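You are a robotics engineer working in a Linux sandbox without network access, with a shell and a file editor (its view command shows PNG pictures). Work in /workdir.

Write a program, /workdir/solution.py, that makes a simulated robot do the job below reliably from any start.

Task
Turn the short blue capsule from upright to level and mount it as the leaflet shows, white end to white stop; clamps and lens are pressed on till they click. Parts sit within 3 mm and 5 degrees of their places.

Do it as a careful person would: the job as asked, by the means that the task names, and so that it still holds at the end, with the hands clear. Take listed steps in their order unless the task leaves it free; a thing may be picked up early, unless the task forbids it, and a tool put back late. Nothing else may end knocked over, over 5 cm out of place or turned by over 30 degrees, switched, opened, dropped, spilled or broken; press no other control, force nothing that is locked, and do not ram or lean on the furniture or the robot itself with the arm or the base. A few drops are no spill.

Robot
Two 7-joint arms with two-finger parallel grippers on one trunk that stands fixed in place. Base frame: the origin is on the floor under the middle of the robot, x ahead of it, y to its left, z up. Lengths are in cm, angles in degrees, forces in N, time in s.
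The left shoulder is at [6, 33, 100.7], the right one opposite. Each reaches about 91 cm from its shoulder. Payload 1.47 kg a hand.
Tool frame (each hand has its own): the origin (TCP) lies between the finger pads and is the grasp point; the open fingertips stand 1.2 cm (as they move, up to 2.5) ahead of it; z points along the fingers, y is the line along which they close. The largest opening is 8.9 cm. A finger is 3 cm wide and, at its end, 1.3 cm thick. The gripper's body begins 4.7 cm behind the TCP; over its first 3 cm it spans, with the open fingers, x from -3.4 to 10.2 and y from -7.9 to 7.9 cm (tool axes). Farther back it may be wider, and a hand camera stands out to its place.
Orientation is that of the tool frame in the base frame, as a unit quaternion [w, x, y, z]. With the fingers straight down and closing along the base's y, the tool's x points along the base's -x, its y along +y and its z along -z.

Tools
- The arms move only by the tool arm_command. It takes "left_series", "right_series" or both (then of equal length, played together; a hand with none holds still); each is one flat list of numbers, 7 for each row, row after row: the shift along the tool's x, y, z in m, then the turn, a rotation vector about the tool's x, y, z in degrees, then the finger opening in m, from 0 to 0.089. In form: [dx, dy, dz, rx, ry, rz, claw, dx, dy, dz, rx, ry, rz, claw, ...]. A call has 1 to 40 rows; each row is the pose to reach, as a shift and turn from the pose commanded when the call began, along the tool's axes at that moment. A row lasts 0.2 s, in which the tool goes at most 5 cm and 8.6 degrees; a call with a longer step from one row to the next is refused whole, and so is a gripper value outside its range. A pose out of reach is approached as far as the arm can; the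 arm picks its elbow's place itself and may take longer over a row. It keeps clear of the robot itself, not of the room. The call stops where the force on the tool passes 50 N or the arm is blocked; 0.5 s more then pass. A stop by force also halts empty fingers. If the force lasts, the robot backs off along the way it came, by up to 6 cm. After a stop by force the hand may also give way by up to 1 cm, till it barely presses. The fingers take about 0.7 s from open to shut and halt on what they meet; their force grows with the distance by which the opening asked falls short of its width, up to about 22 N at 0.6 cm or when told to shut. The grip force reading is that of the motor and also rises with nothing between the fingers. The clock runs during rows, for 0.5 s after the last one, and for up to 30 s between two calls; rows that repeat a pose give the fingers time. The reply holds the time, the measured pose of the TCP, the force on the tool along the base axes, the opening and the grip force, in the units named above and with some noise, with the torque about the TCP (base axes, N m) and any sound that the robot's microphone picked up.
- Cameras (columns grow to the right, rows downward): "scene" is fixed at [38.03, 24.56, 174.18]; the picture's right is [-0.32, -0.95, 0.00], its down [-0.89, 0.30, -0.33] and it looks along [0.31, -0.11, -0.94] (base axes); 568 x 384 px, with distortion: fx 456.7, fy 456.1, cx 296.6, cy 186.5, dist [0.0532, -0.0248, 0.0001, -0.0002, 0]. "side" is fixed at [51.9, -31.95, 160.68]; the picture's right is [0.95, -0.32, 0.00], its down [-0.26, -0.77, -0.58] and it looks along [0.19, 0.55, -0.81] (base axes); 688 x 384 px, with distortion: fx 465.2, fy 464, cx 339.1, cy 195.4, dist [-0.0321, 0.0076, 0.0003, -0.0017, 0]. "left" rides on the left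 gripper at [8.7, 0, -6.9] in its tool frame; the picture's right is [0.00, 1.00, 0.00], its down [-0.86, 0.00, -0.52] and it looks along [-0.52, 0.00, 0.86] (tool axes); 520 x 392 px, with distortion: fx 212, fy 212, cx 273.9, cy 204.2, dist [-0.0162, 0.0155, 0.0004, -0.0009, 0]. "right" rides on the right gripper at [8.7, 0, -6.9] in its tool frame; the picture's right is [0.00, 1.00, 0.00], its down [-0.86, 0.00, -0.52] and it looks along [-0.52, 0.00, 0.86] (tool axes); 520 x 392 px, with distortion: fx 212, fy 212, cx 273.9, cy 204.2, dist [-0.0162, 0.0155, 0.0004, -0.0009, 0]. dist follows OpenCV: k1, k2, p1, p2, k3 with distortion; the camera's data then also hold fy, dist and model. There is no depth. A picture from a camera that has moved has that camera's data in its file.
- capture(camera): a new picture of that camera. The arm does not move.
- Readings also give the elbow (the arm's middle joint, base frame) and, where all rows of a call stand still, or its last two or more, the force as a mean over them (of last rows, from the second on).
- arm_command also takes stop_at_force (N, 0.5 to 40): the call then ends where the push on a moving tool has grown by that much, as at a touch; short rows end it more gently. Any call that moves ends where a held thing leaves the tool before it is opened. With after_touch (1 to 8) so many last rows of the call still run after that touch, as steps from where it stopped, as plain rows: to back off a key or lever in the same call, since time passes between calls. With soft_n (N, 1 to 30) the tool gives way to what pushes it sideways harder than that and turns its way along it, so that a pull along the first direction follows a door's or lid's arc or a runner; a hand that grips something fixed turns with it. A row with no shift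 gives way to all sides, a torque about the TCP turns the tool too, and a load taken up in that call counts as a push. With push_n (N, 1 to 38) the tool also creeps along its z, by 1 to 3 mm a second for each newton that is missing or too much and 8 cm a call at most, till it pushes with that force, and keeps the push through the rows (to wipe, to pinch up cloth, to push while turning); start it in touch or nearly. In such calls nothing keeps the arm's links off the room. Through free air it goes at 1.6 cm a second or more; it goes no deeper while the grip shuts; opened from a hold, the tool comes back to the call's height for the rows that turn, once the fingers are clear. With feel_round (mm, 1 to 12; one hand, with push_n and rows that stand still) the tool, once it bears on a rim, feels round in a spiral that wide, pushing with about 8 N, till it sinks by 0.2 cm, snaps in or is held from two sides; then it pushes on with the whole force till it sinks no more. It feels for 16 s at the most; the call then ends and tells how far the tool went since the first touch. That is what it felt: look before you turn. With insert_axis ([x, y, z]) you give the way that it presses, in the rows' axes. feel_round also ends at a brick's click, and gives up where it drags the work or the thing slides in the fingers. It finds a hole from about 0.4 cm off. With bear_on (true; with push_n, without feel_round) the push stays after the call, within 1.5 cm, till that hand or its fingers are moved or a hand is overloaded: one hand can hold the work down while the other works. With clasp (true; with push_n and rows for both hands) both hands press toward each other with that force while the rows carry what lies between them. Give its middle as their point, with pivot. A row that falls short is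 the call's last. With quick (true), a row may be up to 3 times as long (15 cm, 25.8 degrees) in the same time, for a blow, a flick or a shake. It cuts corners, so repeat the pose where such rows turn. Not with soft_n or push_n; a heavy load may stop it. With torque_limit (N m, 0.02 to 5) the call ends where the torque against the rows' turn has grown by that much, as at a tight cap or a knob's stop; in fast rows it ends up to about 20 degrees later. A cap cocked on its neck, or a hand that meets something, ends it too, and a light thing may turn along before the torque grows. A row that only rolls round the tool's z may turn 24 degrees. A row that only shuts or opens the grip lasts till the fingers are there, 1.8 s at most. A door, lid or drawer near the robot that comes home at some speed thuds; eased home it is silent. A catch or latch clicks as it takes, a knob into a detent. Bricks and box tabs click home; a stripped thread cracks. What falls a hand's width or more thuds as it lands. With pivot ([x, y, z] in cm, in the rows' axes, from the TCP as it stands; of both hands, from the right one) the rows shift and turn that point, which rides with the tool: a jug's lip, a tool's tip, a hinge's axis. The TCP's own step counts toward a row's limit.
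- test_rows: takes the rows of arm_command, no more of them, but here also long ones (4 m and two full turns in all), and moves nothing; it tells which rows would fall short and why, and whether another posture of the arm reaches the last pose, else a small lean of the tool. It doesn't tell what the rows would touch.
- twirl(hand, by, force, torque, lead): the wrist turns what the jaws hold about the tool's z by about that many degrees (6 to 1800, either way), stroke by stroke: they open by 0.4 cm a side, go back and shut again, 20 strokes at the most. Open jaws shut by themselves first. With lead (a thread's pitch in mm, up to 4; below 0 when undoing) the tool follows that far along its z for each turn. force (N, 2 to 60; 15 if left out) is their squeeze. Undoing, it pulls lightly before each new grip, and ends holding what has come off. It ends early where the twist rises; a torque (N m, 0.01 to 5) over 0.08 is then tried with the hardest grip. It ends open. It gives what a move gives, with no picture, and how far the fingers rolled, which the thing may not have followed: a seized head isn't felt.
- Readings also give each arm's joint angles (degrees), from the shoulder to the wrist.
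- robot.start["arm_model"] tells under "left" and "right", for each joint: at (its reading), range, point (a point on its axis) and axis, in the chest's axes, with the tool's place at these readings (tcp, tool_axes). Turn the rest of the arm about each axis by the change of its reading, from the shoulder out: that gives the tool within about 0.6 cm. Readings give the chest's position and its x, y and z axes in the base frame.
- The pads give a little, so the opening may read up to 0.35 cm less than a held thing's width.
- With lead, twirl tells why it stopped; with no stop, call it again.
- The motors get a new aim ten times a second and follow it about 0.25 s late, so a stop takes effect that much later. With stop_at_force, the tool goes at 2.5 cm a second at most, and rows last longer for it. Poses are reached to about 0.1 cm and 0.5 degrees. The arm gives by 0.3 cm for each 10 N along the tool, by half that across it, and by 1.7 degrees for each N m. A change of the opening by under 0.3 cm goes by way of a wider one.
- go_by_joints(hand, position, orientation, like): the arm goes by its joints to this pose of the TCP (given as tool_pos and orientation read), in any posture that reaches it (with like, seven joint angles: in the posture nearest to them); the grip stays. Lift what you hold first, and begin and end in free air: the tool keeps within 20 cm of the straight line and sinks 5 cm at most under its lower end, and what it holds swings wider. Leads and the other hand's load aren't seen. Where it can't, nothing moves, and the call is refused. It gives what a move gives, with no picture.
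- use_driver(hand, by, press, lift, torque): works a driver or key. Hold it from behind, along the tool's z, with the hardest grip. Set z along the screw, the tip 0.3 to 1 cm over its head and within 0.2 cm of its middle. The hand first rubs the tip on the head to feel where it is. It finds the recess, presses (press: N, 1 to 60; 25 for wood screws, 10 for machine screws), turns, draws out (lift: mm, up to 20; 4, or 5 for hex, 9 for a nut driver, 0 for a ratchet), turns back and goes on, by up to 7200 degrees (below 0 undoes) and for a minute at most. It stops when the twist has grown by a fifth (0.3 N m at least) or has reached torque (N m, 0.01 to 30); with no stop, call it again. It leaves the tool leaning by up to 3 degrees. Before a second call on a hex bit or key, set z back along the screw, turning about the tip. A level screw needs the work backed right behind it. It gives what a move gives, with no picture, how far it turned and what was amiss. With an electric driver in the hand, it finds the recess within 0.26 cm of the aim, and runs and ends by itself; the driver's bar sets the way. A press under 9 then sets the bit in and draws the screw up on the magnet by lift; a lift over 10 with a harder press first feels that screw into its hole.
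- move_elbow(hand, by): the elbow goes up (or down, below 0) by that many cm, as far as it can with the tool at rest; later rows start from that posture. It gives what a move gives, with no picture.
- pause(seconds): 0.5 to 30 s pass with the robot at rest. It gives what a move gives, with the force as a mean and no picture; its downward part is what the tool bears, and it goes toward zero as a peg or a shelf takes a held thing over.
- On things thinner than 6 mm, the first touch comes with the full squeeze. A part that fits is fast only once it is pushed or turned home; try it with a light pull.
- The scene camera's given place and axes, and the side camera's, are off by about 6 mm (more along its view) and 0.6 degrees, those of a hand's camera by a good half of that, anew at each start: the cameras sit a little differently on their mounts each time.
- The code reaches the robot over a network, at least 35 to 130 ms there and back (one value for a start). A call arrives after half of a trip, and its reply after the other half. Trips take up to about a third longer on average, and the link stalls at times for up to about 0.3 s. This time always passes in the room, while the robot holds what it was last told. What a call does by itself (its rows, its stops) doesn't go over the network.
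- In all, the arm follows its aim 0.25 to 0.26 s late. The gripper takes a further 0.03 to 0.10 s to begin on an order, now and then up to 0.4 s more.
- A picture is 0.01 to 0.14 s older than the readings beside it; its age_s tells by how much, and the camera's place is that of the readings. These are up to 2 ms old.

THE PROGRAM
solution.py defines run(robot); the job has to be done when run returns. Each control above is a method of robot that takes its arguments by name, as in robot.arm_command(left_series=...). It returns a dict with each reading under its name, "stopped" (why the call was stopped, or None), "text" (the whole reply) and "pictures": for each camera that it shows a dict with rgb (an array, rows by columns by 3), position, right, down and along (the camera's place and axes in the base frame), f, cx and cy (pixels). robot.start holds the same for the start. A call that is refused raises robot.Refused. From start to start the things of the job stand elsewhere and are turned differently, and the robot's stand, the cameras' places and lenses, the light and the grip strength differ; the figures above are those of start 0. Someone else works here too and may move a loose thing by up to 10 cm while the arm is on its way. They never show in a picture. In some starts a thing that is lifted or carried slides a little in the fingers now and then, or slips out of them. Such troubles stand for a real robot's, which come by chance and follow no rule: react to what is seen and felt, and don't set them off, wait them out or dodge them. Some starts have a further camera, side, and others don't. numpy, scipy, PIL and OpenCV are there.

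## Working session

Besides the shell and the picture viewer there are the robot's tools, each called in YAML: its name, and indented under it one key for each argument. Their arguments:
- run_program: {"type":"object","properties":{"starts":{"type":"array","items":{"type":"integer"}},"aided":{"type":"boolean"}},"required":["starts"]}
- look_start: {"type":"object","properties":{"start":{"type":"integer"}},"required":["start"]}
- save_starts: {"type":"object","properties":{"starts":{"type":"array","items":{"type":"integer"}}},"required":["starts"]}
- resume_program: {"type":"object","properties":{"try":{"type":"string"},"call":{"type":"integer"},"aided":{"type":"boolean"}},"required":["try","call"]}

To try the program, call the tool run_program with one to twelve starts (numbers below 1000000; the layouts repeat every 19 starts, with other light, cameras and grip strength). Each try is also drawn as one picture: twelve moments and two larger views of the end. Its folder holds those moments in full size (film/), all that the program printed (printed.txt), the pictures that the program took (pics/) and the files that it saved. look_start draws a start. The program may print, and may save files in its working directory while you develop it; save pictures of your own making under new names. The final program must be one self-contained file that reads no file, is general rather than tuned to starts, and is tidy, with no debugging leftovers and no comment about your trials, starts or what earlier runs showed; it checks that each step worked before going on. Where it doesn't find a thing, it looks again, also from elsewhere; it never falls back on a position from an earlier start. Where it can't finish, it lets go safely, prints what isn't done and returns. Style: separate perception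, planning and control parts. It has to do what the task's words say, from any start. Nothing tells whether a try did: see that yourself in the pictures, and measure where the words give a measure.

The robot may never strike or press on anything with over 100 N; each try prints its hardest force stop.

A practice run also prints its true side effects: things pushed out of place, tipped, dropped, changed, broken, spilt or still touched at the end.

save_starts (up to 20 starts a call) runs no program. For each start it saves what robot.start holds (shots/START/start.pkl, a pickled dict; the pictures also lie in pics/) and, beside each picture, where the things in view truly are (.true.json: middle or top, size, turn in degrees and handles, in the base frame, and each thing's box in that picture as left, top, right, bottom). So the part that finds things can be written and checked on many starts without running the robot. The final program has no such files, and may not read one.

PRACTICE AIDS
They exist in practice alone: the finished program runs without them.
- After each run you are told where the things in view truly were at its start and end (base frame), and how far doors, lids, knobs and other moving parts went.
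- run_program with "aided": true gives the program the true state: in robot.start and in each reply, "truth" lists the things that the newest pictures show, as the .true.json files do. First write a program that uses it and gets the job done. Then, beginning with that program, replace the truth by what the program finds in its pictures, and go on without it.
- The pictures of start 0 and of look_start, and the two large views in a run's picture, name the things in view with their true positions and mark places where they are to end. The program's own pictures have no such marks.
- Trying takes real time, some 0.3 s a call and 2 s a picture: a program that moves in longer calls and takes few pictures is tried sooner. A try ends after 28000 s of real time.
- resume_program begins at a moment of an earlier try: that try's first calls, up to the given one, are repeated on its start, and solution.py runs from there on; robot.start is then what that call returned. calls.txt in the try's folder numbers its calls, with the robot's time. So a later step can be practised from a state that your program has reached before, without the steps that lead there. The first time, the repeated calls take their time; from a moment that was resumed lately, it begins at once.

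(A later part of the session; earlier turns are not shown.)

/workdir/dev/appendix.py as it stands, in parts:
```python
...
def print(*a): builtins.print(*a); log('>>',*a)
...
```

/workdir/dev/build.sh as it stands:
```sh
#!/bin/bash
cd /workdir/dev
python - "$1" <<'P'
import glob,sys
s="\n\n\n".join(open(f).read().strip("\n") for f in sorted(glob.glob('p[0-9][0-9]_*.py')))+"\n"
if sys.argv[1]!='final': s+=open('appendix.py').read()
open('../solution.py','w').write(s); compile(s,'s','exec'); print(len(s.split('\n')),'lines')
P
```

```bash
cd /workdir/dev; cat p45_plan.py p47_route.py p50_rig.py
```

```text
# ======================================================================
# Planning: grasps, routes and paths
# ======================================================================

BACK = 6.0          # the straight way in to a grasp and out of it
HEADROOM = 10.5     # over the bench, for whatever travels
BERTH = 9.0         # kept from loose parts where there is a choice
PARKED = np.array([-45.0, -15, 0, 115, 0, 80, 0])     # either arm, swung out of the way


def moved_balls(balls, position, axes):
    """Balls given in the tool frame, for rows of tool positions and axes."""
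    centres = position[:, None] + np.einsum("nij,kj->nki", axes, balls[:, :3])
    return np.concatenate([centres, np.broadcast_to(balls[:, 3:], centres.shape[:2] + (1,))], -1)


class Obstacles:
    """The bench top, the robot's mast and other arm, and a box round each solid."""

    def __init__(self, placed, other_arm):
        boxes = [(p @ pose(solid.centre), solid.half_size) for shape, p in placed
                 for solid in shape.solids] + [(shift(-2, 0, 120), (9, 7, 50))]
        self.centres = np.array([frame[:3, 3] for frame, _ in boxes])
        self.axes = np.array([frame[:3, :3] for frame, _ in boxes])
        self.halves = np.array([half for _, half in boxes])
        self.other_arm = other_arm

    def clearance(self, balls, bench=True):
        """For each row of balls, how far they keep from everything."""
        centres, radii = balls[..., :3], balls[..., 3]
        low, high = centres.min((0, 1)) - 12, centres.max((0, 1)) + 12
        size = np.linalg.norm(self.halves, axis=1, keepdims=True)
        least = centres[..., 2] - BENCH if bench else np.full(radii.shape, 99.0)
        for k in np.flatnonzero(((self.centres + size > low) & (self.centres - size < high)).all(1)):
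            outside = np.maximum(np.abs((centres - self.centres[k]) @ self.axes[k]) - self.halves[k], 0)
            least = np.minimum(least, np.sqrt((outside ** 2).sum(-1)))
        for ball in self.other_arm:
            if ((ball[:3] + ball[3] > low) & (ball[:3] - ball[3] < high)).all():
                least = np.minimum(least, np.linalg.norm(centres - ball[:3], axis=-1) - ball[3] - 2)
        return (least - radii).min(1)


@dataclass
class Stop:
    """Where and how a hand takes or leaves a part."""
    hand: str
    grasp: Grasp
    part: np.ndarray        # the part's pose there
    above: np.ndarray       # the tool over it, high enough to travel with the part
    clear: np.ndarray       # the empty tool, drawn back and high enough to travel
    joints: dict            # a posture for each of these two
    cost: float


@dataclass
class Route:
    thing: Thing
    take: Stop
    leave: Stop                 # None where any free spot will do
    cost: float
    seat: np.ndarray = None     # None where the part is only set down, for a new grasp


def cheapest(options):
    return min(filter(None, options), key=lambda option: option.cost, default=None)


class Planner:
    """Chooses postures and paths that reach and touch nothing."""

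    def __init__(self, start, bench):
        self.arms = {hand: Arm(hand, start) for hand in HANDS}
        self.bench = bench

    def cover(self, hand, joints):
        """Balls that cover an arm and its hand."""
        arm, joints = self.arms[hand], np.array([joints], float)
        balls = np.concatenate(hand_balls(WIDE_OPEN))
        return np.r_[arm.balls(joints)[0], moved_balls(balls, *arm.frames(joints)[3:])[0]]

    @staticmethod
    def lowest(tool, opening=4.0):
        """The height of the lowest point of a hand."""
        balls = np.concatenate(hand_balls(opening))
        return (apply(tool, balls[:, :3])[:, 2] - balls[:, 3]).min()

    def obstacles(self, hand, but=(), other_joints=PARKED, berth=0):
        balls, placed = self.cover(other_hand(hand), other_joints), self.bench.placed(but)
        for part in self.bench.loose() if berth else ():
            if part.pose is not None:
                corners = apply(part.pose, part.kind.shape.corners)
                spans = zip(corners.min(0) - (berth, berth, 0), corners.max(0) + (berth, berth, 0))
                placed.append((Shape([Solid(grid(*spans))], grain=10), np.eye(4)))
        return Obstacles(placed, balls[balls[:, 3] > 1])

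    def follow(self, hand, tool, further, obstacles):
        """The easiest posture for a tool pose, and on from it to further ones: (cost, postures).

        None if the arm has no such postures that touch nothing.
        """
        arm, body = self.arms[hand], hand_balls(WIDE_OPEN)[1][:-4]
        postures = arm.postures(tool)
        postures = postures[np.argsort(arm.strain(postures))[:75:5]]
        if not len(postures):
            return None
        tracks = [arm.track(postures, other) for other in further]
        runs = np.stack([postures] + [joints for joints, _ in tracks], 1)
        every = runs.reshape(-1, 7)
        links, own = arm.balls(every), moved_balls(body, *arm.frames(every)[3:])
        apart = np.linalg.norm(links[:, :, None, :3] - own[:, None, :, :3], axis=-1)
        good = (apart - links[:, :, None, 3] - own[:, None, :, 3]).min((1, 2)) > 0
        good &= (obstacles.clearance(links) > 1.5) & (arm.slack(every).min(1) > 3)
        good = np.all([*good.reshape(runs.shape[:2]).T, *(miss < 0.3 for _, miss in tracks)], 0)
        swing = np.abs(runs - runs[:, :1]).max((1, 2))
        costs = np.where(good, arm.strain(runs).max(1) + ramp(swing, 30, 60) * 3, np.inf)
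        return (costs.min(), runs[costs.argmin()]) if good.any() else None

    @staticmethod
    def room(grasp, tools, obstacles):
        """How far the hand's body, and its fingers, keep from things on the way through tools."""
        fingers, body = hand_balls(grasp.opening)
        way = np.concatenate([np.linspace(a[:3, 3], b[:3, 3], 4) for a, b in zip(tools, tools[1:])])
        axes = np.broadcast_to(tools[0][:3, :3], (len(way), 3, 3))
        return [obstacles.clearance(moved_balls(balls, way, axes)).min()
                for balls in (body, np.r_[fingers, hand_balls(grasp.width)[0]])]

    def fits(self, hand, grasp, thing, part):
        """Whether there is still room for a grasp, now that its part is known better."""
        contact = part @ grasp.tool
        tools = (contact @ shift(z=-BACK), contact)
        return min(self.room(grasp, tools, self.obstacles(hand, [thing]))) > -0.05

    def stop(self, hand, kind, grasp, part, obstacles):
        """The Stop for this grasp on a part at this pose, or None if the arm can't make it."""
        contact = part @ grasp.tool
        if contact[2, 2] > 0.05 or self.lowest(contact, grasp.width) < BENCH:
            return None
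        back, heights = contact @ shift(z=-BACK), apply(part, kind.shape.corners)[:, 2]
        rise = max(BENCH + HEADROOM, heights.max() + 2) - self.lowest(back)
        clear = shift(z=max(rise, 0)) @ back
        above = shift(z=max(BENCH + HEADROOM - heights.min(), kind.hover + 3)) @ contact
        wide, tight = self.room(grasp, (above, contact, back, clear), obstacles)
        found = wide > 0.4 and tight > 0.08 and self.follow(hand, contact, (above, clear), obstacles)
        if not found:
            return None
        cost, (_, over, drawn_back) = found
        cost += 3 * ramp(cost, 3, 6) + 2 * ramp(wide, 2, 0.4) + ramp(tight, 0.4, 0.08)
        return Stop(hand, grasp, part, above, clear, dict(above=over, clear=drawn_back), cost)

    def best_stop(self, hand, kind, grasp, part, obstacles):
        return cheapest(self.stop(hand, kind, grasp, part @ s, obstacles) for s in kind.symmetries)

    def footing(self, grasp, spot):
        """A spot on the bench, raised a little where the fingers reach below the part's foot."""
        lack = BENCH + 0.2 - self.lowest(spot @ grasp.tool, grasp.width)
        return shift(z=lack) @ spot if 0.1 < lack < 1.0 else spot

    def resting_places(self, thing):
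        """Free points of the bench to set a part down at, the handiest first."""
        size = np.ptp(thing.kind.shape.corners, axis=0).max() / 2
        spots = grid(np.arange(57.0 + size / 3, 72, 3), np.arange(-33, 34, 3), [BENCH])
        balls = np.c_[spots + (0, 0, 3), np.zeros(len(spots))][:, None]
        room = Obstacles(self.bench.placed([thing]), ()).clearance(balls, bench=False) - size
        order = np.argsort((spots[:, 0] - 55) / 4 + np.abs(spots[:, 1]) / 6 + 4 * ramp(room, 8, 2))
        chosen = []
        for spot in spots[order[room[order] > 2]]:
            if len(chosen) < 6 and all(np.linalg.norm(spot - other) > 7 for other in chosen):
                chosen.append(spot)
        return chosen

    def lookout(self, target, distance, slant, swing=0.0):
        """A (hand, posture) from which a hand's camera has a good view of target, or None.

        The line of sight leans by slant, and comes from the robot's side but for the swing.
        """
        options = []
        for hand in HANDS:
            obstacles = self.obstacles(hand, berth=BERTH)
            x, y, _ = target - self.arms[hand].shoulder
            for aside, roll, farther in itertools.product((0, 25, -25), (0, 80, -80, 150, -150), (0, 7)):
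                # The target is to show above the fingers, 17 degrees off the tool's z.
                heading = np.degrees(np.arctan2(y, x)) + aside + swing
                tool = (pose(target) @ turn("z", heading) @ turn("y", -slant) @ DOWN @ turn("z", roll)
                        @ shift(z=-distance - farther) @ turn("y", 17) @ pose(-CAMERA[:3, 3]))
                balls = moved_balls(np.concatenate(hand_balls(WIDE_OPEN)), tool[None, :3, 3],
                                    tool[None, :3, :3])
                found = obstacles.clearance(balls)[0] > 3 and self.follow(hand, tool, (), obstacles)
                if found:
                    folded = ramp(found[1][0, 3], 125, 160) + ramp(found[1][0, 5], 10, -40)
                    cost = found[0] + folded + abs(aside) / 30 + farther / 5 + abs(y) / 30
                    options.append((cost + abs(roll) / 300, hand, found[1][0]))
        return min(options, key=lambda option: option[0])[1:] if options else None

    def passable(self, hand, joints, target, load):
        """Whether a short straight move from this posture arrives and touches nothing."""
        arm, obstacles = self.arms[hand], self.obstacles(hand)
        (goal,), (miss,) = arm.track(joints[None], target, 8)
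        way, balls = np.linspace(joints, goal, 6), np.r_[hand_balls(WIDE_OPEN)[1], load]
        balls = np.concatenate([moved_balls(balls, *arm.frames(way)[3:]), arm.balls(way)], 1)
        return miss < 0.3 and arm.slack(goal).min() > 3 and obstacles.clearance(balls).min() > 1

    def paths(self, hand, start, goal, load=np.zeros((0, 4)), other_joints=PARKED, berth=BERTH):
        """Paths from start to goal, the best first, each as the postures to pass on the way.

        Load is balls round a held part. Loose parts get a wide berth: they may be moved.
        """
        arm = self.arms[hand]
        obstacles = self.obstacles(hand, other_joints=other_joints, berth=berth)
        fingers, body = hand_balls(WIDE_OPEN)
        balls = np.r_[fingers[::3], body, load]
        margin = 2.5 if len(load) else 4.0      # a load is carried low: it may slip

        def clearances(joints):
            tool = moved_balls(balls, *arm.frames(joints)[3:])
            return obstacles.clearance(np.concatenate([tool, arm.balls(joints)], 1))

        nodes = [np.array(start, float), np.array(goal, float)]
        ends = clearances(np.array(nodes))
        for joints in nodes[:2]:
            raised, tool = joints, arm.tool(joints)
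            inward = unit((arm.shoulder - tool[:3, 3]) * (1, 1, 0))
            for rise in (8, 18):
                raised = arm.track(raised[None], pose(inward * rise / 2 + (0, 0, rise)) @ tool)[0][0]
                nodes.append(raised)
            nodes.append(np.r_[joints[0] + joints[2], -20, 0, 100, 0, 80, joints[6]])
        nodes[2:] = [node for node in nodes[2:] if arm.slack(node).min() > 2]

        @functools.lru_cache(maxsize=None)
        def length(a, b):
            """Of the leg between two nodes; it counts more the closer it comes to things."""
            steps = int(np.abs(nodes[b] - nodes[a]).max() / 4) + 3
            room, part = clearances(np.linspace(nodes[a], nodes[b], steps)), np.linspace(0, 1, steps)
            wanted = np.minimum(ends[0] - 0.5 + 6 * part if a == 0 else margin, margin)
            wanted = np.minimum(ends[1] - 0.5 + 6 * (1 - part) if b == 1 else margin, wanted)
            short = max((wanted - room).max(), 0)
            if (room < np.minimum(wanted, 1.5)).any():
                return np.inf
            return 30 + np.linalg.norm(nodes[b] - nodes[a]) + 150 * short

        ways = [(0, *between, 1) for count in range(4)
                for between in itertools.permutations(range(2, len(nodes)), count)]
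        lengths = [sum(map(length, way, way[1:])) for way in ways]
        if berth and min(lengths) == np.inf:
            return self.paths(hand, start, goal, load, other_joints, 0)
        return [[nodes[k] for k in ways[n][1:]] for n in np.argsort(lengths) if lengths[n] < np.inf]
class Router:
    """Chooses the hand and grasp that bring a part to a seat, or at least nearer to one.

    Where no one grasp serves both ends, the part is set down in between and grasped anew.
    Shunned counts how often each (hand, grasp) has failed.
    """

    RELAY = 4.0     # the cost of setting down in between

    def __init__(self, planner, thing, shunned):
        self.planner, self.thing, self.kind, self.shunned = planner, thing, thing.kind, shunned
        self.obstacles = {hand: planner.obstacles(hand, [thing]) for hand in HANDS}
        self.places = planner.resting_places(thing)

    def price(self, stop):
        return stop.cost + stop.grasp.cost / 2 + self.shunned[stop.hand, stop.grasp]

    def stop(self, hand, grasp, part):
        return self.planner.best_stop(hand, self.kind, grasp, part, self.obstacles[hand])

    def stops(self, grasps, part):
        """The Stops of both hands with these grasps on the part at a pose, the best first."""
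        stops = [self.stop(hand, grasp, part) for hand in HANDS for grasp in grasps]
        return sorted(filter(None, stops), key=self.price)

    def serves(self, grasp, rest):
        """Whether a grasp keeps the hand off the bench with the part in this rest."""
        spots = [self.planner.footing(grasp, shift(z=BENCH) @ rest @ s) for s in self.kind.symmetries]
        return any((spot @ grasp.tool)[2, 2] < 0.05
                   and self.planner.lowest(spot @ grasp.tool, grasp.width) > BENCH + 0.08
                   for spot in spots)

    def link(self, stops, spot):
        """The best Route from one of these Stops to a spot on the bench, or None."""
        pairs = [(stop, self.stop(stop.hand, stop.grasp, self.planner.footing(stop.grasp, spot)))
                 for stop in stops]
        return cheapest(Route(self.thing, a, b, self.price(a) + b.cost) for a, b in pairs if b)

    def relays(self, takes, leaves, rests, to_beat=np.inf):
        """Routes to those spots on the bench from which one of the leaves can be reached."""
        routes = []
        for rest in rests:
            firsts, seconds = ([s for s in stops if self.serves(s.grasp, rest)][:5]
                               for stops in (takes, leaves))
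            if not firsts or not seconds:
                continue
            least = self.price(firsts[0]) + self.price(seconds[0]) + self.RELAY
            spots = [pose(place) @ turned for place in self.places
                     for turned in self.kind.turns(rest, 30)]
            for spot in spots if least + 1 < to_beat else ():
                first = self.link(firsts, spot)
                second = first and self.link(seconds, spot)
                if second:
                    routes.append(replace(first, cost=first.cost + second.cost + self.RELAY))
                    to_beat = min(to_beat, routes[-1].cost)
                    if to_beat < least + 2.5:
                        break
        return routes

    def routes(self, takes):
        """Routes from these Stops to a seat, or to a spot from which one grasp leads there."""
        bench, thing, kind = self.planner.bench, self.thing, self.kind
        seats = [(seat, stop) for seat in bench.seats_for(thing)
                 for stop in self.stops(kind.grasps, bench.bracket.pose @ seat)]
        routes = [Route(thing, take, leave, self.price(take) + self.price(leave), seat)
                  for take in takes for seat, leave in seats
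                  if take.hand == leave.hand and take.grasp is leave.grasp]
        leaves = sorted((stop for _, stop in seats), key=self.price)
        to_beat = min((route.cost for route in routes), default=np.inf)
        return routes + self.relays(takes, leaves, kind.rests, to_beat)

    def detours(self, takes):
        """Routes that only lay a part down in the open, a handier way round."""
        kind, leaves = self.kind, {}
        for place, turned in itertools.product(self.places[:1], kind.turns(kind.rests[-1], 90)):
            for hand, grasp in itertools.product(HANDS, kind.rescues):
                stop = self.stop(hand, grasp, self.planner.footing(grasp, pose(place) @ turned))
                leaves[hand, grasp] = stop or leaves.get((hand, grasp))
        return self.relays(takes, sorted(filter(None, leaves.values()), key=self.price), kind.falls)

    def extractions(self):
        """Routes that only get a part out of a tight spot."""
        part = self.thing.pose
        stops = (self.planner.stop(hand, self.kind, grasp, part, self.obstacles[hand])
                 for grasp in plucks(self.kind, tuple(-part[2, :3].round(2))) for hand in HANDS)
        return [Route(self.thing, stop, None, self.price(stop))
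                for stop in itertools.islice(filter(None, stops), 20)]

    def first_free(self, routes):
        """The cheapest of these Routes that an arm has a path to, or None."""
        return next((route for route in sorted(routes, key=lambda route: route.cost)[:12]
                     if self.planner.paths(route.take.hand, PARKED, route.take.joints["clear"])),
                    None)

    def route(self):
        """The best Route, or None."""
        thing, kind = self.thing, self.kind
        route = not thing.fallen and self.first_free(self.routes(self.stops(kind.grasps, thing.pose)))
        if not route:
            takes = self.stops(kind.grasps + kind.rescues, thing.pose)
            route = self.first_free(self.routes(takes)) or self.first_free(self.detours(takes))
        return route or self.first_free(self.extractions())
# ======================================================================
# Control: the robot's calls
# ======================================================================

class Rig:
    """The robot's moves and readings, in terms of poses."""

    def __init__(self, robot):
        self.robot, self.readings = robot, dict(robot.start)
        self.aims = {hand: self.tool(hand) for hand in HANDS}      # the poses last commanded
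        self.claws = dict.fromkeys(HANDS, WIDE_OPEN)
        self.force = np.zeros(3)    # on the tool that was last commanded
        self.latched = None         # True after a click was heard, False after a pop

    def tool(self, hand):
        w, x, y, z = self.readings[f"{hand}_orientation"]
        return pose(self.readings[f"{hand}_tool_pos"], Rotation.from_quat([x, y, z, w]).as_matrix())

    def joints(self, hand):
        return np.array(self.readings[f"{hand}_joint angles"], float)

    def width(self, hand):
        return self.readings[f"{hand}_gripper_width"]

    def call(self, hand, aim, control, /, **arguments):
        """Make a call that ends at aim if all goes well; gives why it was stopped, or None."""
        reply = control(**arguments)
        self.readings.update(reply)
        self.force = np.array(reply.get(f"{hand}_mean force", reply[f"{hand}_wrist_force"]), float)
        for sound in re.findall("snap|click|pop", str(reply.get("heard"))):
            self.latched = sound != "pop"
        arrived = not reply["stopped"] and near(aim, self.tool(hand), 0.35, 1.5)
        self.aims[hand] = aim if arrived else self.tool(hand)
        return reply["stopped"]

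    def play(self, hand, twists, **options):
        """Rows of twists from the pose last commanded."""
        rows = [[*twist[:3] / 100, *twist[3:], self.claws[hand] / 100] for twist in twists]
        options[f"{hand}_series"] = np.ravel(rows).tolist()
        aim = self.aims[hand] @ from_twist(twists[-1])
        return self.call(hand, aim, self.robot.arm_command, **options)

    def move(self, hand, target, step=2.0, rest=1, **options):
        """Go straight to a pose, by about step in each row, and rest there for some rows."""
        twist = to_twist(inverse(self.aims[hand]) @ target)
        rows = max(np.linalg.norm(twist[:3]) / step, np.linalg.norm(twist[3:]) / 4)
        parts = np.linspace(0, np.pi, min(int(rows), 33) + 3)[1:]
        return self.play(hand, np.outer([*(1 - np.cos(parts)) / 2] + [1] * rest, twist), **options)

    def rise(self, hand, height):
        """Shift the tool up a little, whatever it bears on, and read the force there."""
        self.move(hand, shift(z=height) @ self.aims[hand], 0.3, rest=4)

    def grip(self, hand, opening):
        self.claws[hand] = opening
        self.play(hand, np.zeros((1, 6)))

    def push(self, hand, force, rows=10, **options):
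        """Push straight down with a force; the push stays on."""
        down = (-self.aims[hand][2, :3]).tolist()
        stopped = self.play(hand, np.zeros((rows, 6)), push_n=force, insert_axis=down, **options)
        self.aims[hand] = self.tool(hand)
        return stopped

    def go_by_joints(self, hand, arm, goal):
        tool = arm.tool(goal)
        x, y, z, w = Rotation.from_matrix(tool[:3, :3]).as_quat().tolist()
        return self.call(hand, tool, self.robot.go_by_joints, hand=hand, like=goal.tolist(),
                         position=tool[:3, 3].tolist(), orientation=[w, x, y, z])

    def go_by_rows(self, hand, arm, goal):
        """Lead the tool along the way that it takes on a straight line in the joints."""
        start, parts = self.joints(hand), (1 - np.cos(np.linspace(0, np.pi, 25)[1:])) / 2
        return self.play(hand, [to_twist(inverse(self.aims[hand]) @ arm.tool(joints))
                                for joints in start + np.outer(parts, goal - start)])

    def swing(self, hand, arm, goal):
        """Go to a posture along a straight line in the joints, in short legs."""
        start = self.joints(hand)
        legs = int((np.abs(goal - start) / ([45] * 6 + [110])).max()) + 1
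        for joints in np.linspace(start, goal, legs + 1)[1:]:
            try:
                stopped = self.go_by_joints(hand, arm, joints)
            except self.robot.Refused:
                if self.claws[hand]:
                    raise
                # With a load, even free ways are refused at times.
                halfway = (self.joints(hand) + joints) / 2
                stopped = self.go_by_rows(hand, arm, halfway) or self.go_by_rows(hand, arm, joints)
            if stopped:
                return stopped
        return None

    def picture(self, camera):
        return self.robot.capture(camera=camera)["pictures"][camera]
```

```bash
cd /workdir/dev; cat p55_skills.py p60_job.py
```

```text
# ======================================================================
# Control: looking, taking and placing
# ======================================================================

FEELING_PATTERN = [(0, 0)] + [(r * np.cos(a), r * np.sin(a)) for r, count in ((0.17, 6), (0.33, 9))
                              for a in np.arange(count) * 2.4]


@dataclass
class Load:
    """A part in a hand."""
    thing: Thing
    grasp: Grasp    # as it really lies in the fingers

    @property
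    def grip(self):
        return inverse(self.grasp.tool)

    @grip.setter
    def grip(self, p):
        self.grasp = replace(self.grasp, tool=inverse(p))

    def balls(self):
        points = apply(self.grip, self.thing.kind.shape.skin[::8])
        return np.c_[points, np.full(len(points), 0.3)]


class Worker:
    """The skills of the robot; each checks its outcome and raises Trouble if that is bad."""

    def __init__(self, robot):
        self.rig, self.bench = Rig(robot), Bench()
        self.planner = Planner(robot.start, self.bench)
        self.fixed_cameras = [c for c in ("scene", "side") if c in robot.start["pictures"]]
        self.mounts = {hand: [] for hand in HANDS}      # measurements of how its camera sits
        self.loads = dict.fromkeys(HANDS)

    # ---------- looking ----------

    def look(self, camera):
        """A View from a camera, knowing what of the robot is in its way."""
        view = View(self.rig.picture(camera))
        view.arms = np.concatenate([self.planner.cover(hand, self.rig.joints(hand))
                                    for hand in HANDS if hand != camera])
        if camera in HANDS:
            opening, load = round(self.rig.width(camera), 1), self.loads[camera]
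            view.tool = self.rig.tool(camera)
            view.own = [(finger_shape(opening), view.tool), (palm_shape(opening), view.tool)]
            mounts = self.mounts[camera]
            if load:
                view.own.append((load.thing.kind.shape, view.tool @ load.grip))
            elif len(mounts) < 7:
                twist, support = fit_mount(view, opening)
                mounts += [twist] * int(support > 0.7)
            if mounts:
                view.pose = view.tool @ CAMERA @ from_twist(np.median(mounts, axis=0))
        return view

    def overview(self):
        """Views from the fixed cameras, with both arms out of the way."""
        for hand in HANDS:
            self.park(hand)
        views = [self.look(camera) for camera in self.fixed_cameras]
        for view in views if self.bench.bracket.seen_close else ():
            self.bench.align(view)
        return views

    def looks_at(self, target, distance, angles):
        """Views of a target from the hands' cameras, for each (slant, swing) that is in reach."""
        for slant, swing in angles:
            lookout = self.planner.lookout(target, distance, slant, swing)
            if lookout:
                hand, joints = lookout
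                self.travel(hand, joints)
                self.rig.move(hand, self.rig.aims[hand])
                yield self.look(hand)

    def scan(self):
        """Lists of views of the bench: from the fixed cameras, then piece by piece from above."""
        yield self.overview()
        for x, y in ((64, 0), (64, 32), (64, -32), (80, 25), (80, -25)):
            for view in self.looks_at(np.array([x, y, BENCH]), 42, [(15, 0)]):
                yield [view]

    def inspect(self, thing):
        """Measure a thing from close by, from other sides too if need be."""
        slant = 45 if thing.middle[2] > BENCH + 6 else 20
        for view in self.looks_at(thing.middle, 27, [(slant, 0), (40, 50), (40, -50)]):
            if self.bench.measure(view, thing):
                return
        thing.forget()
        raise Trouble(f"the {thing.kind.name} does not show from close by")

    def examine(self, part, place):
        """Look for a part near a place from three sides; tells whether it was found."""
        distance = 24 if part.kind is LENS else 31
        views = list(self.looks_at(place, distance, [(10, 0), (42, 65), (42, -65)]))
        if len(views) < 3:
            views += self.looks_at(place, distance, [(42, 0)])
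        if views and gap(pose(place), self.bench.bracket.pose)[0] < 22:
            self.bench.locate(views[0], self.bench.bracket, 4.0)
        return len(views) > 1 and self.bench.examine(views, part, place)

    def track_down(self, part):
        """Find a part that is lost, however it lies."""
        for k, views in enumerate(self.scan()):
            part.pose = self.bench.sighting(views, part)    # for now, to keep clear of it
            if part.pose is not None and self.examine(part, part.middle):
                return
            part.forget()
            if k == 0 and self.examine(part, self.bench.bracket.middle):
                return
        raise Lost(f"the {part.kind.name} is nowhere to be seen")

    def watch(self, hand, thing):
        """Take a new picture and measure in it the hand's load, if any, and a thing on the bench."""
        view, load = self.look(hand), self.loads[hand]
        if load:
            kind = load.thing.kind
            grip, support = fit_grip(view, kind, load.grip, self.rig.width(hand))
            if support > 0.4:
                load.grip = grip
                view.own[2] = (kind.shape, view.tool @ grip)
        if thing and not self.bench.locate(view, thing):
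            thing.forget()
            raise Trouble(f"the {thing.kind.name} is no longer where it was")
        return view

    # ---------- moving ----------

    def check(self, hand, stopped=None):
        """Raise Trouble if the hand has lost its load or a move was cut short."""
        load = self.loads[hand]
        if load and (self.rig.width(hand) < 0.7 * load.grasp.width - 0.1 or "left the" in str(stopped)):
            self.loads[hand] = None
            for _ in range(2):      # a call that notices the loss ends early
                self.rig.grip(hand, load.grasp.opening)
            raise Trouble(f"the {load.thing.kind.name} slipped out of the fingers")
        if stopped:
            raise Trouble(f"the {hand} arm was stopped: {stopped}")

    def go(self, hand, target, step=2.0, **options):
        """A straight move that has to arrive."""
        self.check(hand, self.rig.move(hand, target, step, **options))
        if not near(self.rig.tool(hand), target, 0.6, 2.5):
            raise Trouble(f"the {hand} arm does not reach its aim")

    def travel(self, hand, goal):
        """Go through free air to a posture, once the other arm is out of the way."""
        if goal is not PARKED:
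            self.park(other_hand(hand))
        load = self.loads[hand].balls() if self.loads[hand] else np.zeros((0, 4))
        for attempt in range(4):
            paths = self.planner.paths(hand, self.rig.joints(hand), goal, load,
                                       self.rig.joints(other_hand(hand)))
            if len(paths) <= attempt:
                break
            try:
                for joints in paths[attempt]:
                    self.check(hand, self.rig.swing(hand, self.planner.arms[hand], joints))
                return
            except self.rig.robot.Refused:
                continue
        if goal is PARKED or self.is_parked(hand):
            raise Trouble(f"the {hand} arm has no free path")
        self.travel(hand, PARKED)
        self.travel(hand, goal)

    def is_parked(self, hand):
        return np.abs(self.rig.joints(hand) - PARKED)[:6].max() < 12

    def park(self, hand):
        if not self.is_parked(hand):
            self.travel(hand, PARKED)

    def draw_back(self, hand):
        """Take an open hand straight out from among the things, and up."""
        tool = self.rig.aims[hand]
        if self.planner.lowest(tool) < BENCH + HEADROOM:
            tool = tool @ shift(z=-BACK)
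            self.rig.move(hand, tool, 1.0)
        tall = any(p.pose is None or p.pose[2, 3] > BENCH + 6 for p in self.bench.loose(CAPSULE))
        lack = BENCH + (19 if tall else HEADROOM) - self.planner.lowest(tool)
        if lack > 0.3:
            self.rig.move(hand, shift(z=lack) @ tool)

    # ---------- taking ----------

    def take(self, thing, stop):
        """Grasp a part, with a new look at each step on the way in."""
        hand, grasp, kind = stop.hand, stop.grasp, thing.kind
        self.travel(hand, stop.joints["clear"])
        self.rig.grip(hand, grasp.opening)
        self.go(hand, stop.clear)
        self.bench.measure_neighbours(self.watch(hand, thing), thing)
        height = stop.clear[2, 3] - (stop.part @ grasp.tool @ shift(z=-BACK))[2, 3]
        steps = [(h, BACK) for h in np.linspace(height, 0, int(height / 5 + 0.7) + 1)[1:]]
        for rise, back in steps + [(0, 3), (0, 0)]:
            part = thing.nearest(stop.part)
            if not near(part, stop.part, 2.5, 15) or not self.planner.fits(hand, grasp, thing, part):
                raise Moved(f"the {kind.name} is not where the grasp was planned")
            target = shift(z=rise) @ part @ grasp.tool @ shift(z=-back)
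            self.go(hand, target, 0.5, stop_at_force=6)
            if back:
                self.watch(hand, thing)
        grip = inverse(self.rig.tool(hand)) @ thing.nearest(stop.part)
        self.rig.grip(hand, 0)
        width, play = self.rig.width(hand), 1.3 if kind is CAPSULE and thing.fallen else 0.6
        if width < 0.15 or abs(width - grasp.width) > play:
            self.rig.grip(hand, grasp.opening)
            thing.forget()
            raise Trouble(f"the fingers did not close on the {kind.name}")
        held = replace(grasp, tool=inverse(between_pads(grip, grasp)), width=round(width, 1))
        self.loads[hand] = Load(thing, held)
        thing.forget()

    def lift(self, hand):
        """Raise the load straight up, high enough to travel, and see how it lies in the fingers."""
        load, tool = self.loads[hand], self.rig.aims[hand]
        lack = BENCH + HEADROOM - apply(tool @ load.grip, load.thing.kind.shape.corners)[:, 2].min()
        if lack > 2:
            limit = 9 if load.thing.kind is CAPSULE else 4.5
            caught = self.rig.move(hand, shift(z=1.5) @ tool, 0.5, rest=0, stop_at_force=limit)
            self.check(hand)
            if caught:
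                self.rig.move(hand, tool, 0.5)
                self.let_go(hand)
                raise Trouble(f"the {load.thing.kind.name} is caught on something")
        if lack > 0.3:
            self.go(hand, shift(z=lack) @ tool, 1.0)
            self.watch(hand, None)

    # ---------- placing ----------

    def bring(self, hand, part):
        """Carry the load to high over a pose that it is to take; gives the Stop there."""
        self.lift(hand)
        load, obstacles = self.loads[hand], self.planner.obstacles(hand)
        kind = load.thing.kind
        stop = (self.planner.stop(hand, kind, load.grasp, part, obstacles)
                or self.planner.best_stop(hand, kind, load.grasp, part, obstacles))
        if stop is None:
            raise Trouble(f"the {kind.name} can't be put there as it is held")
        if not near(self.rig.tool(hand), stop.above, 4, 15):
            self.travel(hand, stop.joints["above"])
        self.go(hand, stop.above)
        return stop

    def lower(self, hand, target, force):
        """Lower the tool to a pose till its load touches; gives how far over it that was."""
        self.rig.move(hand, shift(z=-0.8) @ target, force / 12, stop_at_force=force)
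        self.check(hand)
        return self.rig.tool(hand)[2, 3] - target[2, 3]

    def ease(self, hand):
        """Take the push or pull off the load."""
        for _ in range(4):
            force = self.rig.force[2]
            if abs(force) < 2:
                break
            self.rig.rise(hand, force / 25)

    def holds(self, hand):
        """Whether the load stays latched under a light pull."""
        start = self.rig.tool(hand)[2, 3]
        self.ease(hand)
        for _ in range(5):
            self.rig.rise(hand, 0.22)
            if self.rig.force[2] < -2.6:
                self.rig.move(hand, shift(z=start - self.rig.aims[hand][2, 3]) @ self.rig.aims[hand])
                return self.rig.latched is not False
            if self.rig.tool(hand)[2, 3] > start + 0.55:
                break
        return False

    def press(self, hand, target):
        """Press a load that is in its guides home; tells whether it sits."""
        kind = self.loads[hand].thing.kind
        for force in (kind.touch + 3, kind.touch * 2 + 5) if kind.clicks else (7,):
            if not self.rig.latched:
                self.check(hand, self.rig.push(hand, force, 8))
        if kind.clicks:
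            return self.holds(hand)
        return abs(self.rig.tool(hand)[2, 3] - target[2, 3]) < 0.5

    def seat(self, hand, target, tries):
        """Feel the load into its seat from just over it; tells whether it sits.

        A lead-in pushes the load toward the seat; on a flat rim, spots round about are tried.
        """
        kind = self.loads[hand].thing.kind
        spots, aim, pressed = iter(FEELING_PATTERN), target, 0
        for _ in range(tries):
            self.rig.latched = None
            short = self.lower(hand, aim, kind.touch)
            if short > kind.entry and kind is not LENS and not self.rig.latched:
                self.check(hand, self.rig.push(hand, kind.touch, 5))
                short = self.rig.tool(hand)[2, 3] - target[2, 3]
            aside, here = self.rig.force * (1, 1, 0), self.rig.tool(hand)
            if self.rig.latched or -0.65 < short <= kind.entry:
                if self.press(hand, target):
                    self.ease(hand)
                    return True
                pressed += 1
            if short <= -0.65 or pressed > tries // 3:
                break
            if np.linalg.norm(aside) > 1.8 and kind is not LENS:
                off = (here[:3, 3] - target[:3, 3]) * (1, 1, 0) + 0.15 * unit(aside)
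                aim = target = pose(off) @ target
            else:
                aim = pose((*next(spots), 0)) @ target
            height = max(short, kind.entry) + 0.7
            self.rig.move(hand, shift(z=height - short) @ here, 0.3)
            self.rig.move(hand, shift(z=height) @ aim, 0.3)
        return False

    def let_go(self, hand):
        self.rig.grip(hand, self.loads[hand].grasp.opening)
        self.loads[hand] = None
        self.draw_back(hand)

    def peek(self, hand):
        """Measure the bracket from beside a load that hides it from straight above."""
        above, load = self.rig.aims[hand], self.loads[hand].balls()
        sides = [above @ shift(y=y) for y in (11, -11, 8, -8)]
        sides = [p for p in sides if self.planner.passable(hand, self.rig.joints(hand), p, load)]
        for side in sides[:2]:
            self.go(hand, side, 3.0)
            view = self.watch(hand, None)
            self.go(hand, above, 3.0)
            if self.bench.locate(view, self.bench.bracket):
                return
        raise Trouble("the bracket does not show beside the load")

    def mount(self, hand, seat, planned):
        """Put the load into its seat on the bracket; planned is its pose there as it was routed."""
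        load, bracket = self.loads[hand], self.bench.bracket
        part, kind = load.thing, load.thing.kind
        in_sight = None if kind is CAPSULE else bracket

        def aim():
            return Thing(kind, bracket.pose @ seat).nearest(planned)

        def line_up():
            """Bring the load to just over its seat; tells whether that stayed where it was."""
            if in_sight:
                self.watch(hand, bracket)
            else:
                self.peek(hand)
            for height in (kind.hover + 2.5, kind.hover, kind.hover)[0 if in_sight else 2:]:
                if not near(aim(), planned, 2.5, 12):
                    return False
                self.go(hand, shift(z=height) @ aim() @ load.grasp.tool, 0.5, stop_at_force=6)
                self.watch(hand, in_sight)
            if near(aim(), planned, 2.5, 12):
                self.go(hand, shift(z=kind.hover) @ aim() @ load.grasp.tool)
            return near(aim(), planned, 2.5, 12)

        here = self.rig.tool(hand)
        dropped_in = near(Thing(kind, here @ load.grip).nearest(aim()), aim(), 0.7, 8)
        seated = dropped_in and self.seat(hand, here, 1)
        for tries in (3, 7, len(FEELING_PATTERN)):
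            if not seated:
                planned = self.bring(hand, aim()).part
                seated = line_up() and self.seat(hand, aim() @ load.grasp.tool, tries)
        if not seated:
            raise Trouble(f"the {kind.name} does not go into its seat")
        self.let_go(hand)
        self.confirm(hand, part, seat)

    def confirm(self, hand, part, seat):
        """Count a part as mounted if a picture shows it in its seat."""
        bracket = self.bench.bracket
        part.pose = bracket.pose @ seat
        further = self.looks_at(part.middle, 27, [(25, 0), (40, 50), (40, -50)])
        for view in itertools.chain([self.look(hand)], further):
            self.bench.locate(view, bracket, 4.0)
            if self.bench.shows_seated(view, part, seat):
                return self.bench.set_seat(part, seat)
        part.forget()
        raise Trouble(f"the {part.kind.name} does not show in its seat")

    def set_down(self, hand, spot):
        """Put the load down on the bench and leave it there."""
        self.lift(hand)
        load = self.loads[hand]
        kind = load.thing.kind
        spot = self.bring(hand, self.planner.footing(load.grasp, spot)).part
        self.watch(hand, None)
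        self.rig.move(hand, shift(z=2) @ spot @ load.grasp.tool, 0.5, stop_at_force=5)
        self.check(hand)
        self.touch_down(hand, shift(z=BENCH - apply(spot, kind.shape.corners)[:, 2].min()) @ spot)

    def put_aside(self, hand):
        """Set the load down on any free spot that the hand reaches."""
        self.lift(hand)
        load, obstacles = self.loads[hand], self.planner.obstacles(hand)
        kind = load.thing.kind
        for rest, place in itertools.product(kind.rests + kind.falls,
                                             self.planner.resting_places(load.thing)):
            spots = [self.planner.footing(load.grasp, pose(place) @ turned)
                     for turned in kind.turns(rest, 30)]
            stop = cheapest(self.planner.best_stop(hand, kind, load.grasp, spot, obstacles)
                            for spot in spots)
            if stop and stop.cost < 4:
                return self.set_down(hand, stop.part)
        raise Trouble(f"there is no place to put the {kind.name} down")

    def touch_down(self, hand, spot=None):
        """Lower the hand till it or its load bears on something; leave the load there, at spot."""
        load, tool = self.loads[hand], self.rig.tool(hand)
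        self.lower(hand, shift(z=BENCH - self.planner.lowest(tool, load.grasp.width)) @ tool, 3)
        load.thing.pose = spot
        self.let_go(hand)
# ======================================================================
# The job
# ======================================================================

class Job:
    """The leaflet's steps in their order, each tried again when it goes wrong."""

    STEPS = (CAPSULE, CLAMP, CLAMP, LENS)
    TRIES = 14      # for each step; setting a part down for a new grasp counts as one

    def __init__(self, robot):
        self.worker = Worker(robot)
        self.bench, self.planner = self.worker.bench, self.worker.planner
        self.shunned = collections.Counter()    # failures of each (hand, grasp)
        self.searches = 0       # of the whole bench, in vain

    def find_bracket(self):
        """Survey the bench till the bracket is found and has been measured from close by."""
        worker, bench, bracket = self.worker, self.bench, self.bench.bracket
        for views in worker.scan():
            bench.survey(views, [bracket] + [p for p in bench.loose() if p.pose is None])
            if bracket.pose is not None and self.attempt(worker.inspect, bracket):
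                return
            bracket.forget()
            for clamp in bench.loose(CLAMP):    # from afar, two of them look like its cradles
                clamp.forget()
        raise Lost("the bracket is nowhere to be seen")

    def find(self, kind):
        """Make sure of where the bracket and the loose parts of a kind are."""
        worker, bench = self.worker, self.bench
        if bench.bracket.pose is None:
            self.find_bracket()
        for part in bench.loose(kind) * 2:      # finding one clamp can put the other in doubt
            if part.pose is None:
                worker.track_down(part)
            if kind.white_end and not part.seen_close:
                worker.inspect(part)

    def choose(self, kind):
        """The best route for a part of this kind; one that has fallen comes first."""
        parts = [part for part in self.bench.loose(kind) if part.pose is not None]
        for group in ([p for p in parts if p.fallen], [p for p in parts if not p.fallen]):
            route = cheapest(Router(self.planner, part, self.shunned).route() for part in group)
            if route:
                return route
        for part in parts:
            part.forget()
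        raise Trouble(f"no way leads from the {kind.name} to its seat")

    def advance(self, kind):
        """Bring one part of this kind to its seat, or a step nearer to it."""
        self.find(kind)
        route = self.choose(kind)
        hand = route.take.hand
        try:
            self.worker.take(route.thing, route.take)
            if route.leave is None:
                self.worker.put_aside(hand)
            elif route.seat is None:
                self.worker.set_down(hand, route.leave.part)
            else:
                self.worker.mount(hand, route.seat, route.leave.part)
        except Trouble as trouble:
            self.shunned[hand, route.take.grasp] += not isinstance(trouble, Moved)
            raise

    def attempt(self, action, *arguments):
        """Do something that may fail; tells whether it worked."""
        try:
            action(*arguments)
        except (Trouble, self.worker.rig.robot.Refused) as trouble:
            print(f"Trouble: {trouble}.")
            self.searches += isinstance(trouble, Lost)
            return False
        return True

    def clear_hands(self):
        """Get both hands empty and clear of the things."""
        worker = self.worker
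        for hand in HANDS:
            for release in (worker.put_aside, worker.put_aside, worker.touch_down):
                if worker.loads[hand]:
                    self.attempt(release, hand)
            self.attempt(worker.draw_back, hand)

    def step(self, kind):
        """Mount one part of this kind; tells whether that was done."""
        count = len(self.bench.loose(kind))
        for _ in range(self.TRIES):
            if not self.attempt(self.advance, kind):
                self.clear_hands()
            if len(self.bench.loose(kind)) < count:
                return True
            if self.searches == 3:
                break
        return False

    def run(self):
        self.clear_hands()
        done = all(self.step(kind) for kind in self.STEPS)
        for hand in HANDS:
            self.attempt(self.worker.park, hand)
        if done:
            print("Done: capsule, both clamps and lens are mounted.")
        else:
            print("Not mounted:", ", ".join(part.kind.name for part in self.bench.loose()))


def run(robot):
    Job(robot).run()
```

```bash
cd /workdir/dev; mkdir -p bak4; cp p*.py bak4/; awk 'length>100 {print FILENAME":"FNR": "length}' p[0-9]*.py; ./build.sh final; python -m pyflakes ../solution.py 2>&1 | head; python - <<'P'
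import ast,re,collections
s=open('/workdir/solution.py').read()
t=ast.parse(s)
names=[]
for n in ast.walk(t):
    if isinstance(n,(ast.FunctionDef,ast.ClassDef)): names.append(n.name)
    if isinstance(n,ast.Assign):
        for x in n.targets:
            for y in ast.walk(x):
                if isinstance(y,ast.Name): names.append(y.id)
                if isinstance(y,ast.Attribute): names.append(y.attr)
for n in sorted(set(names)):
    if len(re.findall(r'\b'+n+r'\b',s))<2: print('unused',n)
P
cat drop.py; cat ed.py; cat appendix.py
```

```text
p15_parts.py:256: 102
p15_parts.py:260: 101
p20_view.py:235: 102
p30_scene.py:40: 102
p30_scene.py:66: 103
p30_scene.py:118: 103
p30_scene.py:177: 101
p30_scene.py:212: 101
p30_scene.py:217: 101
p40_arm.py:78: 101
p45_plan.py:34: 101
p45_plan.py:35: 104
p45_plan.py:143: 101
p45_plan.py:180: 105
p45_plan.py:183: 102
p45_plan.py:223: 101
p45_plan.py:232: 101
p47_route.py:28: 102
p47_route.py:98: 102
p55_skills.py:116: 101
p55_skills.py:134: 104
p55_skills.py:200: 101
p55_skills.py:270: 101
2265 lines
python3.13: No module named pyflakes

# ---- injected drops ----
import random
RND=random.SystemRandom(); BUDGET=dict(capsule=1,clamp=3,lens=2); W=[]
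_wrap(Worker,'__init__',lambda r,dt,self,robot: W.append(self))
_rc=Rig.call
def _dropcall(self,hand,aim,control,/,**k):
    ld=W[0].loads[hand] if W else None
    if ld and self.claws[hand]==0 and self.width(hand)>0.3 and not BUSY and BUDGET[ld.thing.kind.name]>0 and 'push_n' not in k and k.get('stop_at_force',6)==6:
        kind=ld.thing.kind; p=self.tool(hand)@ld.grip; low=apply(p,kind.shape.corners)[:,2].min()-BENCH
        over=np.linalg.norm((p[:3,3]-W[0].bench.bracket.pose[:3,3])[:2])<7
        if low>(7.7 if kind is LENS else 4.5) and RND.random()<((0.5 if kind is CAPSULE else 0.3) if over else 0.06):
            BUSY.append(1); BUDGET[kind.name]-=1; log('>> INJECT',kind.name,p[:3,3],'low %.1f'%low,'over' if over else '')
            a=RND.uniform(0,6.28); v=self.tool(hand)[:3,:3].T@np.array([np.cos(a),np.sin(a),0])*(RND.choice([0,0.4,1.0]) if low>9.5 else 0)/100
            o=min(ld.grasp.width+1.5,8.9)/100; rows=[]
            for s,c in zip((1,2,3,4,4,3,2,1,0,0),(0,o,o,o,o,o,0,0,0,0)): rows+=[*(v*s),0,0,0,c]
            self.readings.update(self.robot.arm_command(**{hand+'_series':list(map(float,rows))})); NC[0]+=1
            self.robot.pause(seconds=2); NC[0]+=1
            BUSY.pop()
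    return _rc(self,hand,aim,control,**k)
BUSY=[]; Rig.call=_dropcall
def sub(f,*pairs):
    s=open(f).read()
    for a,b in zip(pairs[::2],pairs[1::2]):
        assert s.count(a)==1,(f,s.count(a),a)
        s=s.replace(a,b)
    open(f,'w').write(s)
def between(f,a,b,new):
    s=open(f).read(); i=s.index(a); j=s.index(b,i) if b else len(s)
    open(f,'w').write(s[:i]+new+s[j:])


# ---------------- DEV APPENDIX ----------------
import pickle, time, traceback, builtins
np.set_printoptions(precision=2, suppress=True, linewidth=200)
LOG=[]; TRUTH={'t':None}; LOGF=open('log.txt','w'); DROP={}
def log(*a): builtins.print(*a,file=LOGF,flush=True)
def print(*a): builtins.print(*a); log('>>',*a)
def true_pose(t):
    c=t['centre']; n=t['name']
    if 'blue' in n:
        if t['tilt']==90 and c[2]>82: return shift(c[0],c[1],74)@turn('z',t['yaw']+180)@CAPSULE.stand
        return shift(*c)@turn('z',t['yaw'])@shift(z=-0.4) if t['tilt']<3 else None
    h={'bracket':2.6,'clamp':3.55,'lens':1.1}[n.split()[-1]]
    return shift(c[0],c[1],c[2]-h)@turn('z',t['yaw']) if t['tilt']<4 else None
def terr(kind,p):
    if not TRUTH['t'] or p is None: return ''
    ts=[t for t in TRUTH['t'] if t['name'].split()[-1]==kind.name]
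    if not ts: return 'notruth'
    m=apply(p,kind.shape.centre); t=min(ts,key=lambda t:np.linalg.norm(np.array(t['centre'])-m))
    if true_pose(t) is None: return f"ERRC {m-t['centre']} tilt {np.degrees(np.arccos(np.clip(p[2,2],-1,1))):.0f} vs {t['tilt']} yaw {np.degrees(np.arctan2(p[1,0],p[0,0])):.0f} vs {t['yaw']} z{t['centre'][2]}"
    q=Thing(kind,true_pose(t)).nearest(p)
    return f"ERR {to_twist(inverse(q)@p)} tilt{t['tilt']}"
def _wrap(cls,name,after,before=None):
    f=getattr(cls,name) if cls else globals()[name]
    def g(*a,**k):
        t0=time.process_time()
        if before: before(*a,**k)
        r=f(*a,**k); after(r,time.process_time()-t0,*a,**k); return r
    if cls: setattr(cls,name,g)
    else: globals()[name]=g
def _call(r,dt,self,hand,aim,control,/,**k):
    R=self.readings
    if R.get('truth'): note(R['truth'],self)
    NC[0]+=1
    ex={a:b for a,b in k.items() if 'series' not in a and a not in('hand','position','orientation','like','insert_axis')}
    n=len(k.get(hand+'_series',[]))//7
    extra=[l[:150] for l in R['text'].split('\n') if not l.startswith(('left_','right_','chest','clock','right joints','left joints','stopped'))]
    log(f"   #{NC[0]} t={R['clock']} {hand[0]} {'goj' if not n else 'rows%d'%n} {ex or ''} at {np.array(R[hand+'_tool_pos'])} e{self.tool(hand)[:3,3]-aim[:3,3]} F{self.force} w{R[hand+'_gripper_width']}",(f"q{self.joints(hand).round().astype(int)}" if not n else ''),(r[:110] if r else ''),extra or '')
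NC=[0]; KNOWN=[]
def note(truth,rig):
    TRUTH['t']=truth
    for t in truth:
        c=np.array(t['centre']); n=t['name'].split()[-1]
        if any(rig.claws[h]==0 and rig.width(h)>1 and np.linalg.norm(rig.tool(h)[:3,3]-c)<7 for h in HANDS): continue
        if not any(k[0]==n and np.linalg.norm(k[1]-c)<0.5 and abs(k[2]-t['tilt'])<8 for k in KNOWN):
            KNOWN.append((n,c,t['tilt'])); log('STATE',n,c,t['tilt'],t['yaw'])
_wrap(Rig,'call',_call)
_rigcall=Rig.call
def _refusal(self,hand,aim,control,/,**k):
    try: return _rigcall(self,hand,aim,control,**k)
    except self.robot.Refused as e:
        log('>> REFUSED',hand,self.joints(hand).round(),'->',np.round(k.get('like',[])),str(e)[:260]); raise
Rig.call=_refusal
def _picture(self,camera):
    r=self.robot.capture(camera=camera); NC[0]+=1
    if r.get('truth'): note(r['truth'],self)
    return r['pictures'][camera]
Rig.picture=_picture
def _look(v,dt,self,cam):
    LOG.append(dict(cam=cam,rgb=v.rgb.astype('uint8'),pose=v.pose,focal=v.focal,centre=v.centre,lens=v.lens,arms=v.arms,tool=v.tool,truth=TRUTH['t'],width=self.rig.width(cam) if cam in HANDS else None,
        load=(self.loads[cam].thing.kind.name,self.loads[cam].grip) if self.loads.get(cam) else None,things=[(t.kind.name,t.pose,t.seen_close,t.seat) for t in self.bench.things]))
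    log(f"  look {len(LOG)-1} {cam} {dt:.1f}s", np.median(self.mounts[cam],axis=0) if cam in HANDS and 0<len(self.mounts[cam])<3 and not self.loads[cam] else '')
_wrap(Worker,'look',_look)
_KS={k.shape:k for k in(BRACKET,CAPSULE,CLAMP,LENS)}
def _found(tag):
    def f(r,dt,*a):
        k=_KS.get([x for x in a if isinstance(x,Shape)][0],BRACKET)
        log('   ',tag,k.name,'%.2f'%r[0],None if r[1] is None else r[1][:3,3],terr(k,r[1]),'%.1fs'%dt)
    return f
_wrap(None,'search_bench',_found('search')); _wrap(None,'search_space',_found('SPACE'))
_wrap(None,'fit_edges',lambda r,dt,tr,*a: log('    FREEFIT %.2f'%r[1],terr(_KS[tr[0].shape],r[0])) if len(tr)>1 and r[1]>(0.7 if tr[0].shape is LENS.shape else 0.35) else None)
_wrap(None,'white_contrast',lambda r,dt,*a: log('    white %.2f'%r) if abs(r)<0.7 and r else None)
_wrap(None,'fit_mount',lambda r,dt,v,o: log('    mount',r[0],'%.2f'%r[1]) if r[1]<0.75 else None)
_wrap(None,'fit_grip',lambda r,dt,v,kind,grip,o: log('    grip',kind.name,'d',to_twist(r[0]@inverse(grip)),'%.2f'%r[1],terr(kind,v.tool@r[0]),'%.1fs'%dt))
_wrap(Bench,'refine',lambda r,dt,b,v,th,start,play: log('    refine',th.kind.name,r[0][:3,3],'d',to_twist(inverse(start)@r[0])[[0,1,2,5]],'%.2f'%r[1],terr(th.kind,r[0])))
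_wrap(Bench,'settled',lambda r,dt,b,k,p: log('    SETTLED',k.name,r[:3,3],r[2,:3],terr(k,r)))
_wrap(Bench,'shows_seated',lambda r,dt,b,v,p,s: log('    SHOWS',p.kind.name,r))
def _gi(g,kind): return (kind.grasps+kind.rescues).index(g) if g in kind.grasps+kind.rescues else f'PLUCK w{g.width:.1f} gc{g.cost:.1f}'
def _d(st,kind): return st and f"{st.hand} g{_gi(st.grasp,kind)} c={st.cost:.1f} q={st.joints['above'].round().astype(int)} at {st.part[:3,3]} up{st.part[2,:3].round(1)}"
_wrap(Job,'choose',lambda r,dt,j,kind: log('ROUTE',kind.name,_d(r.take,kind),'->',_d(r.leave,kind),'SEAT' if r.seat is not None else 'DOWN','%.1fs'%dt))
for _n in('lower','holds','press','seat'): _wrap(Worker,_n,lambda r,dt,*a,_n=_n: log('  ',_n.upper(),'=',r))
for _n in('take','mount','set_down','inspect','examine','track_down','overview','confirm','put_aside','touch_down'): _wrap(Worker,_n,lambda *a,**k:None,lambda *a,_n=_n,**k: log('==',_n))
_run=run
def run(robot):
    TRUTH['t']=robot.start.get('truth')
    try: _run(robot)
    except Exception: print(traceback.format_exc())
    log('CPU',time.process_time())
    pickle.dump(LOG,open('log.pkl','wb'))
```

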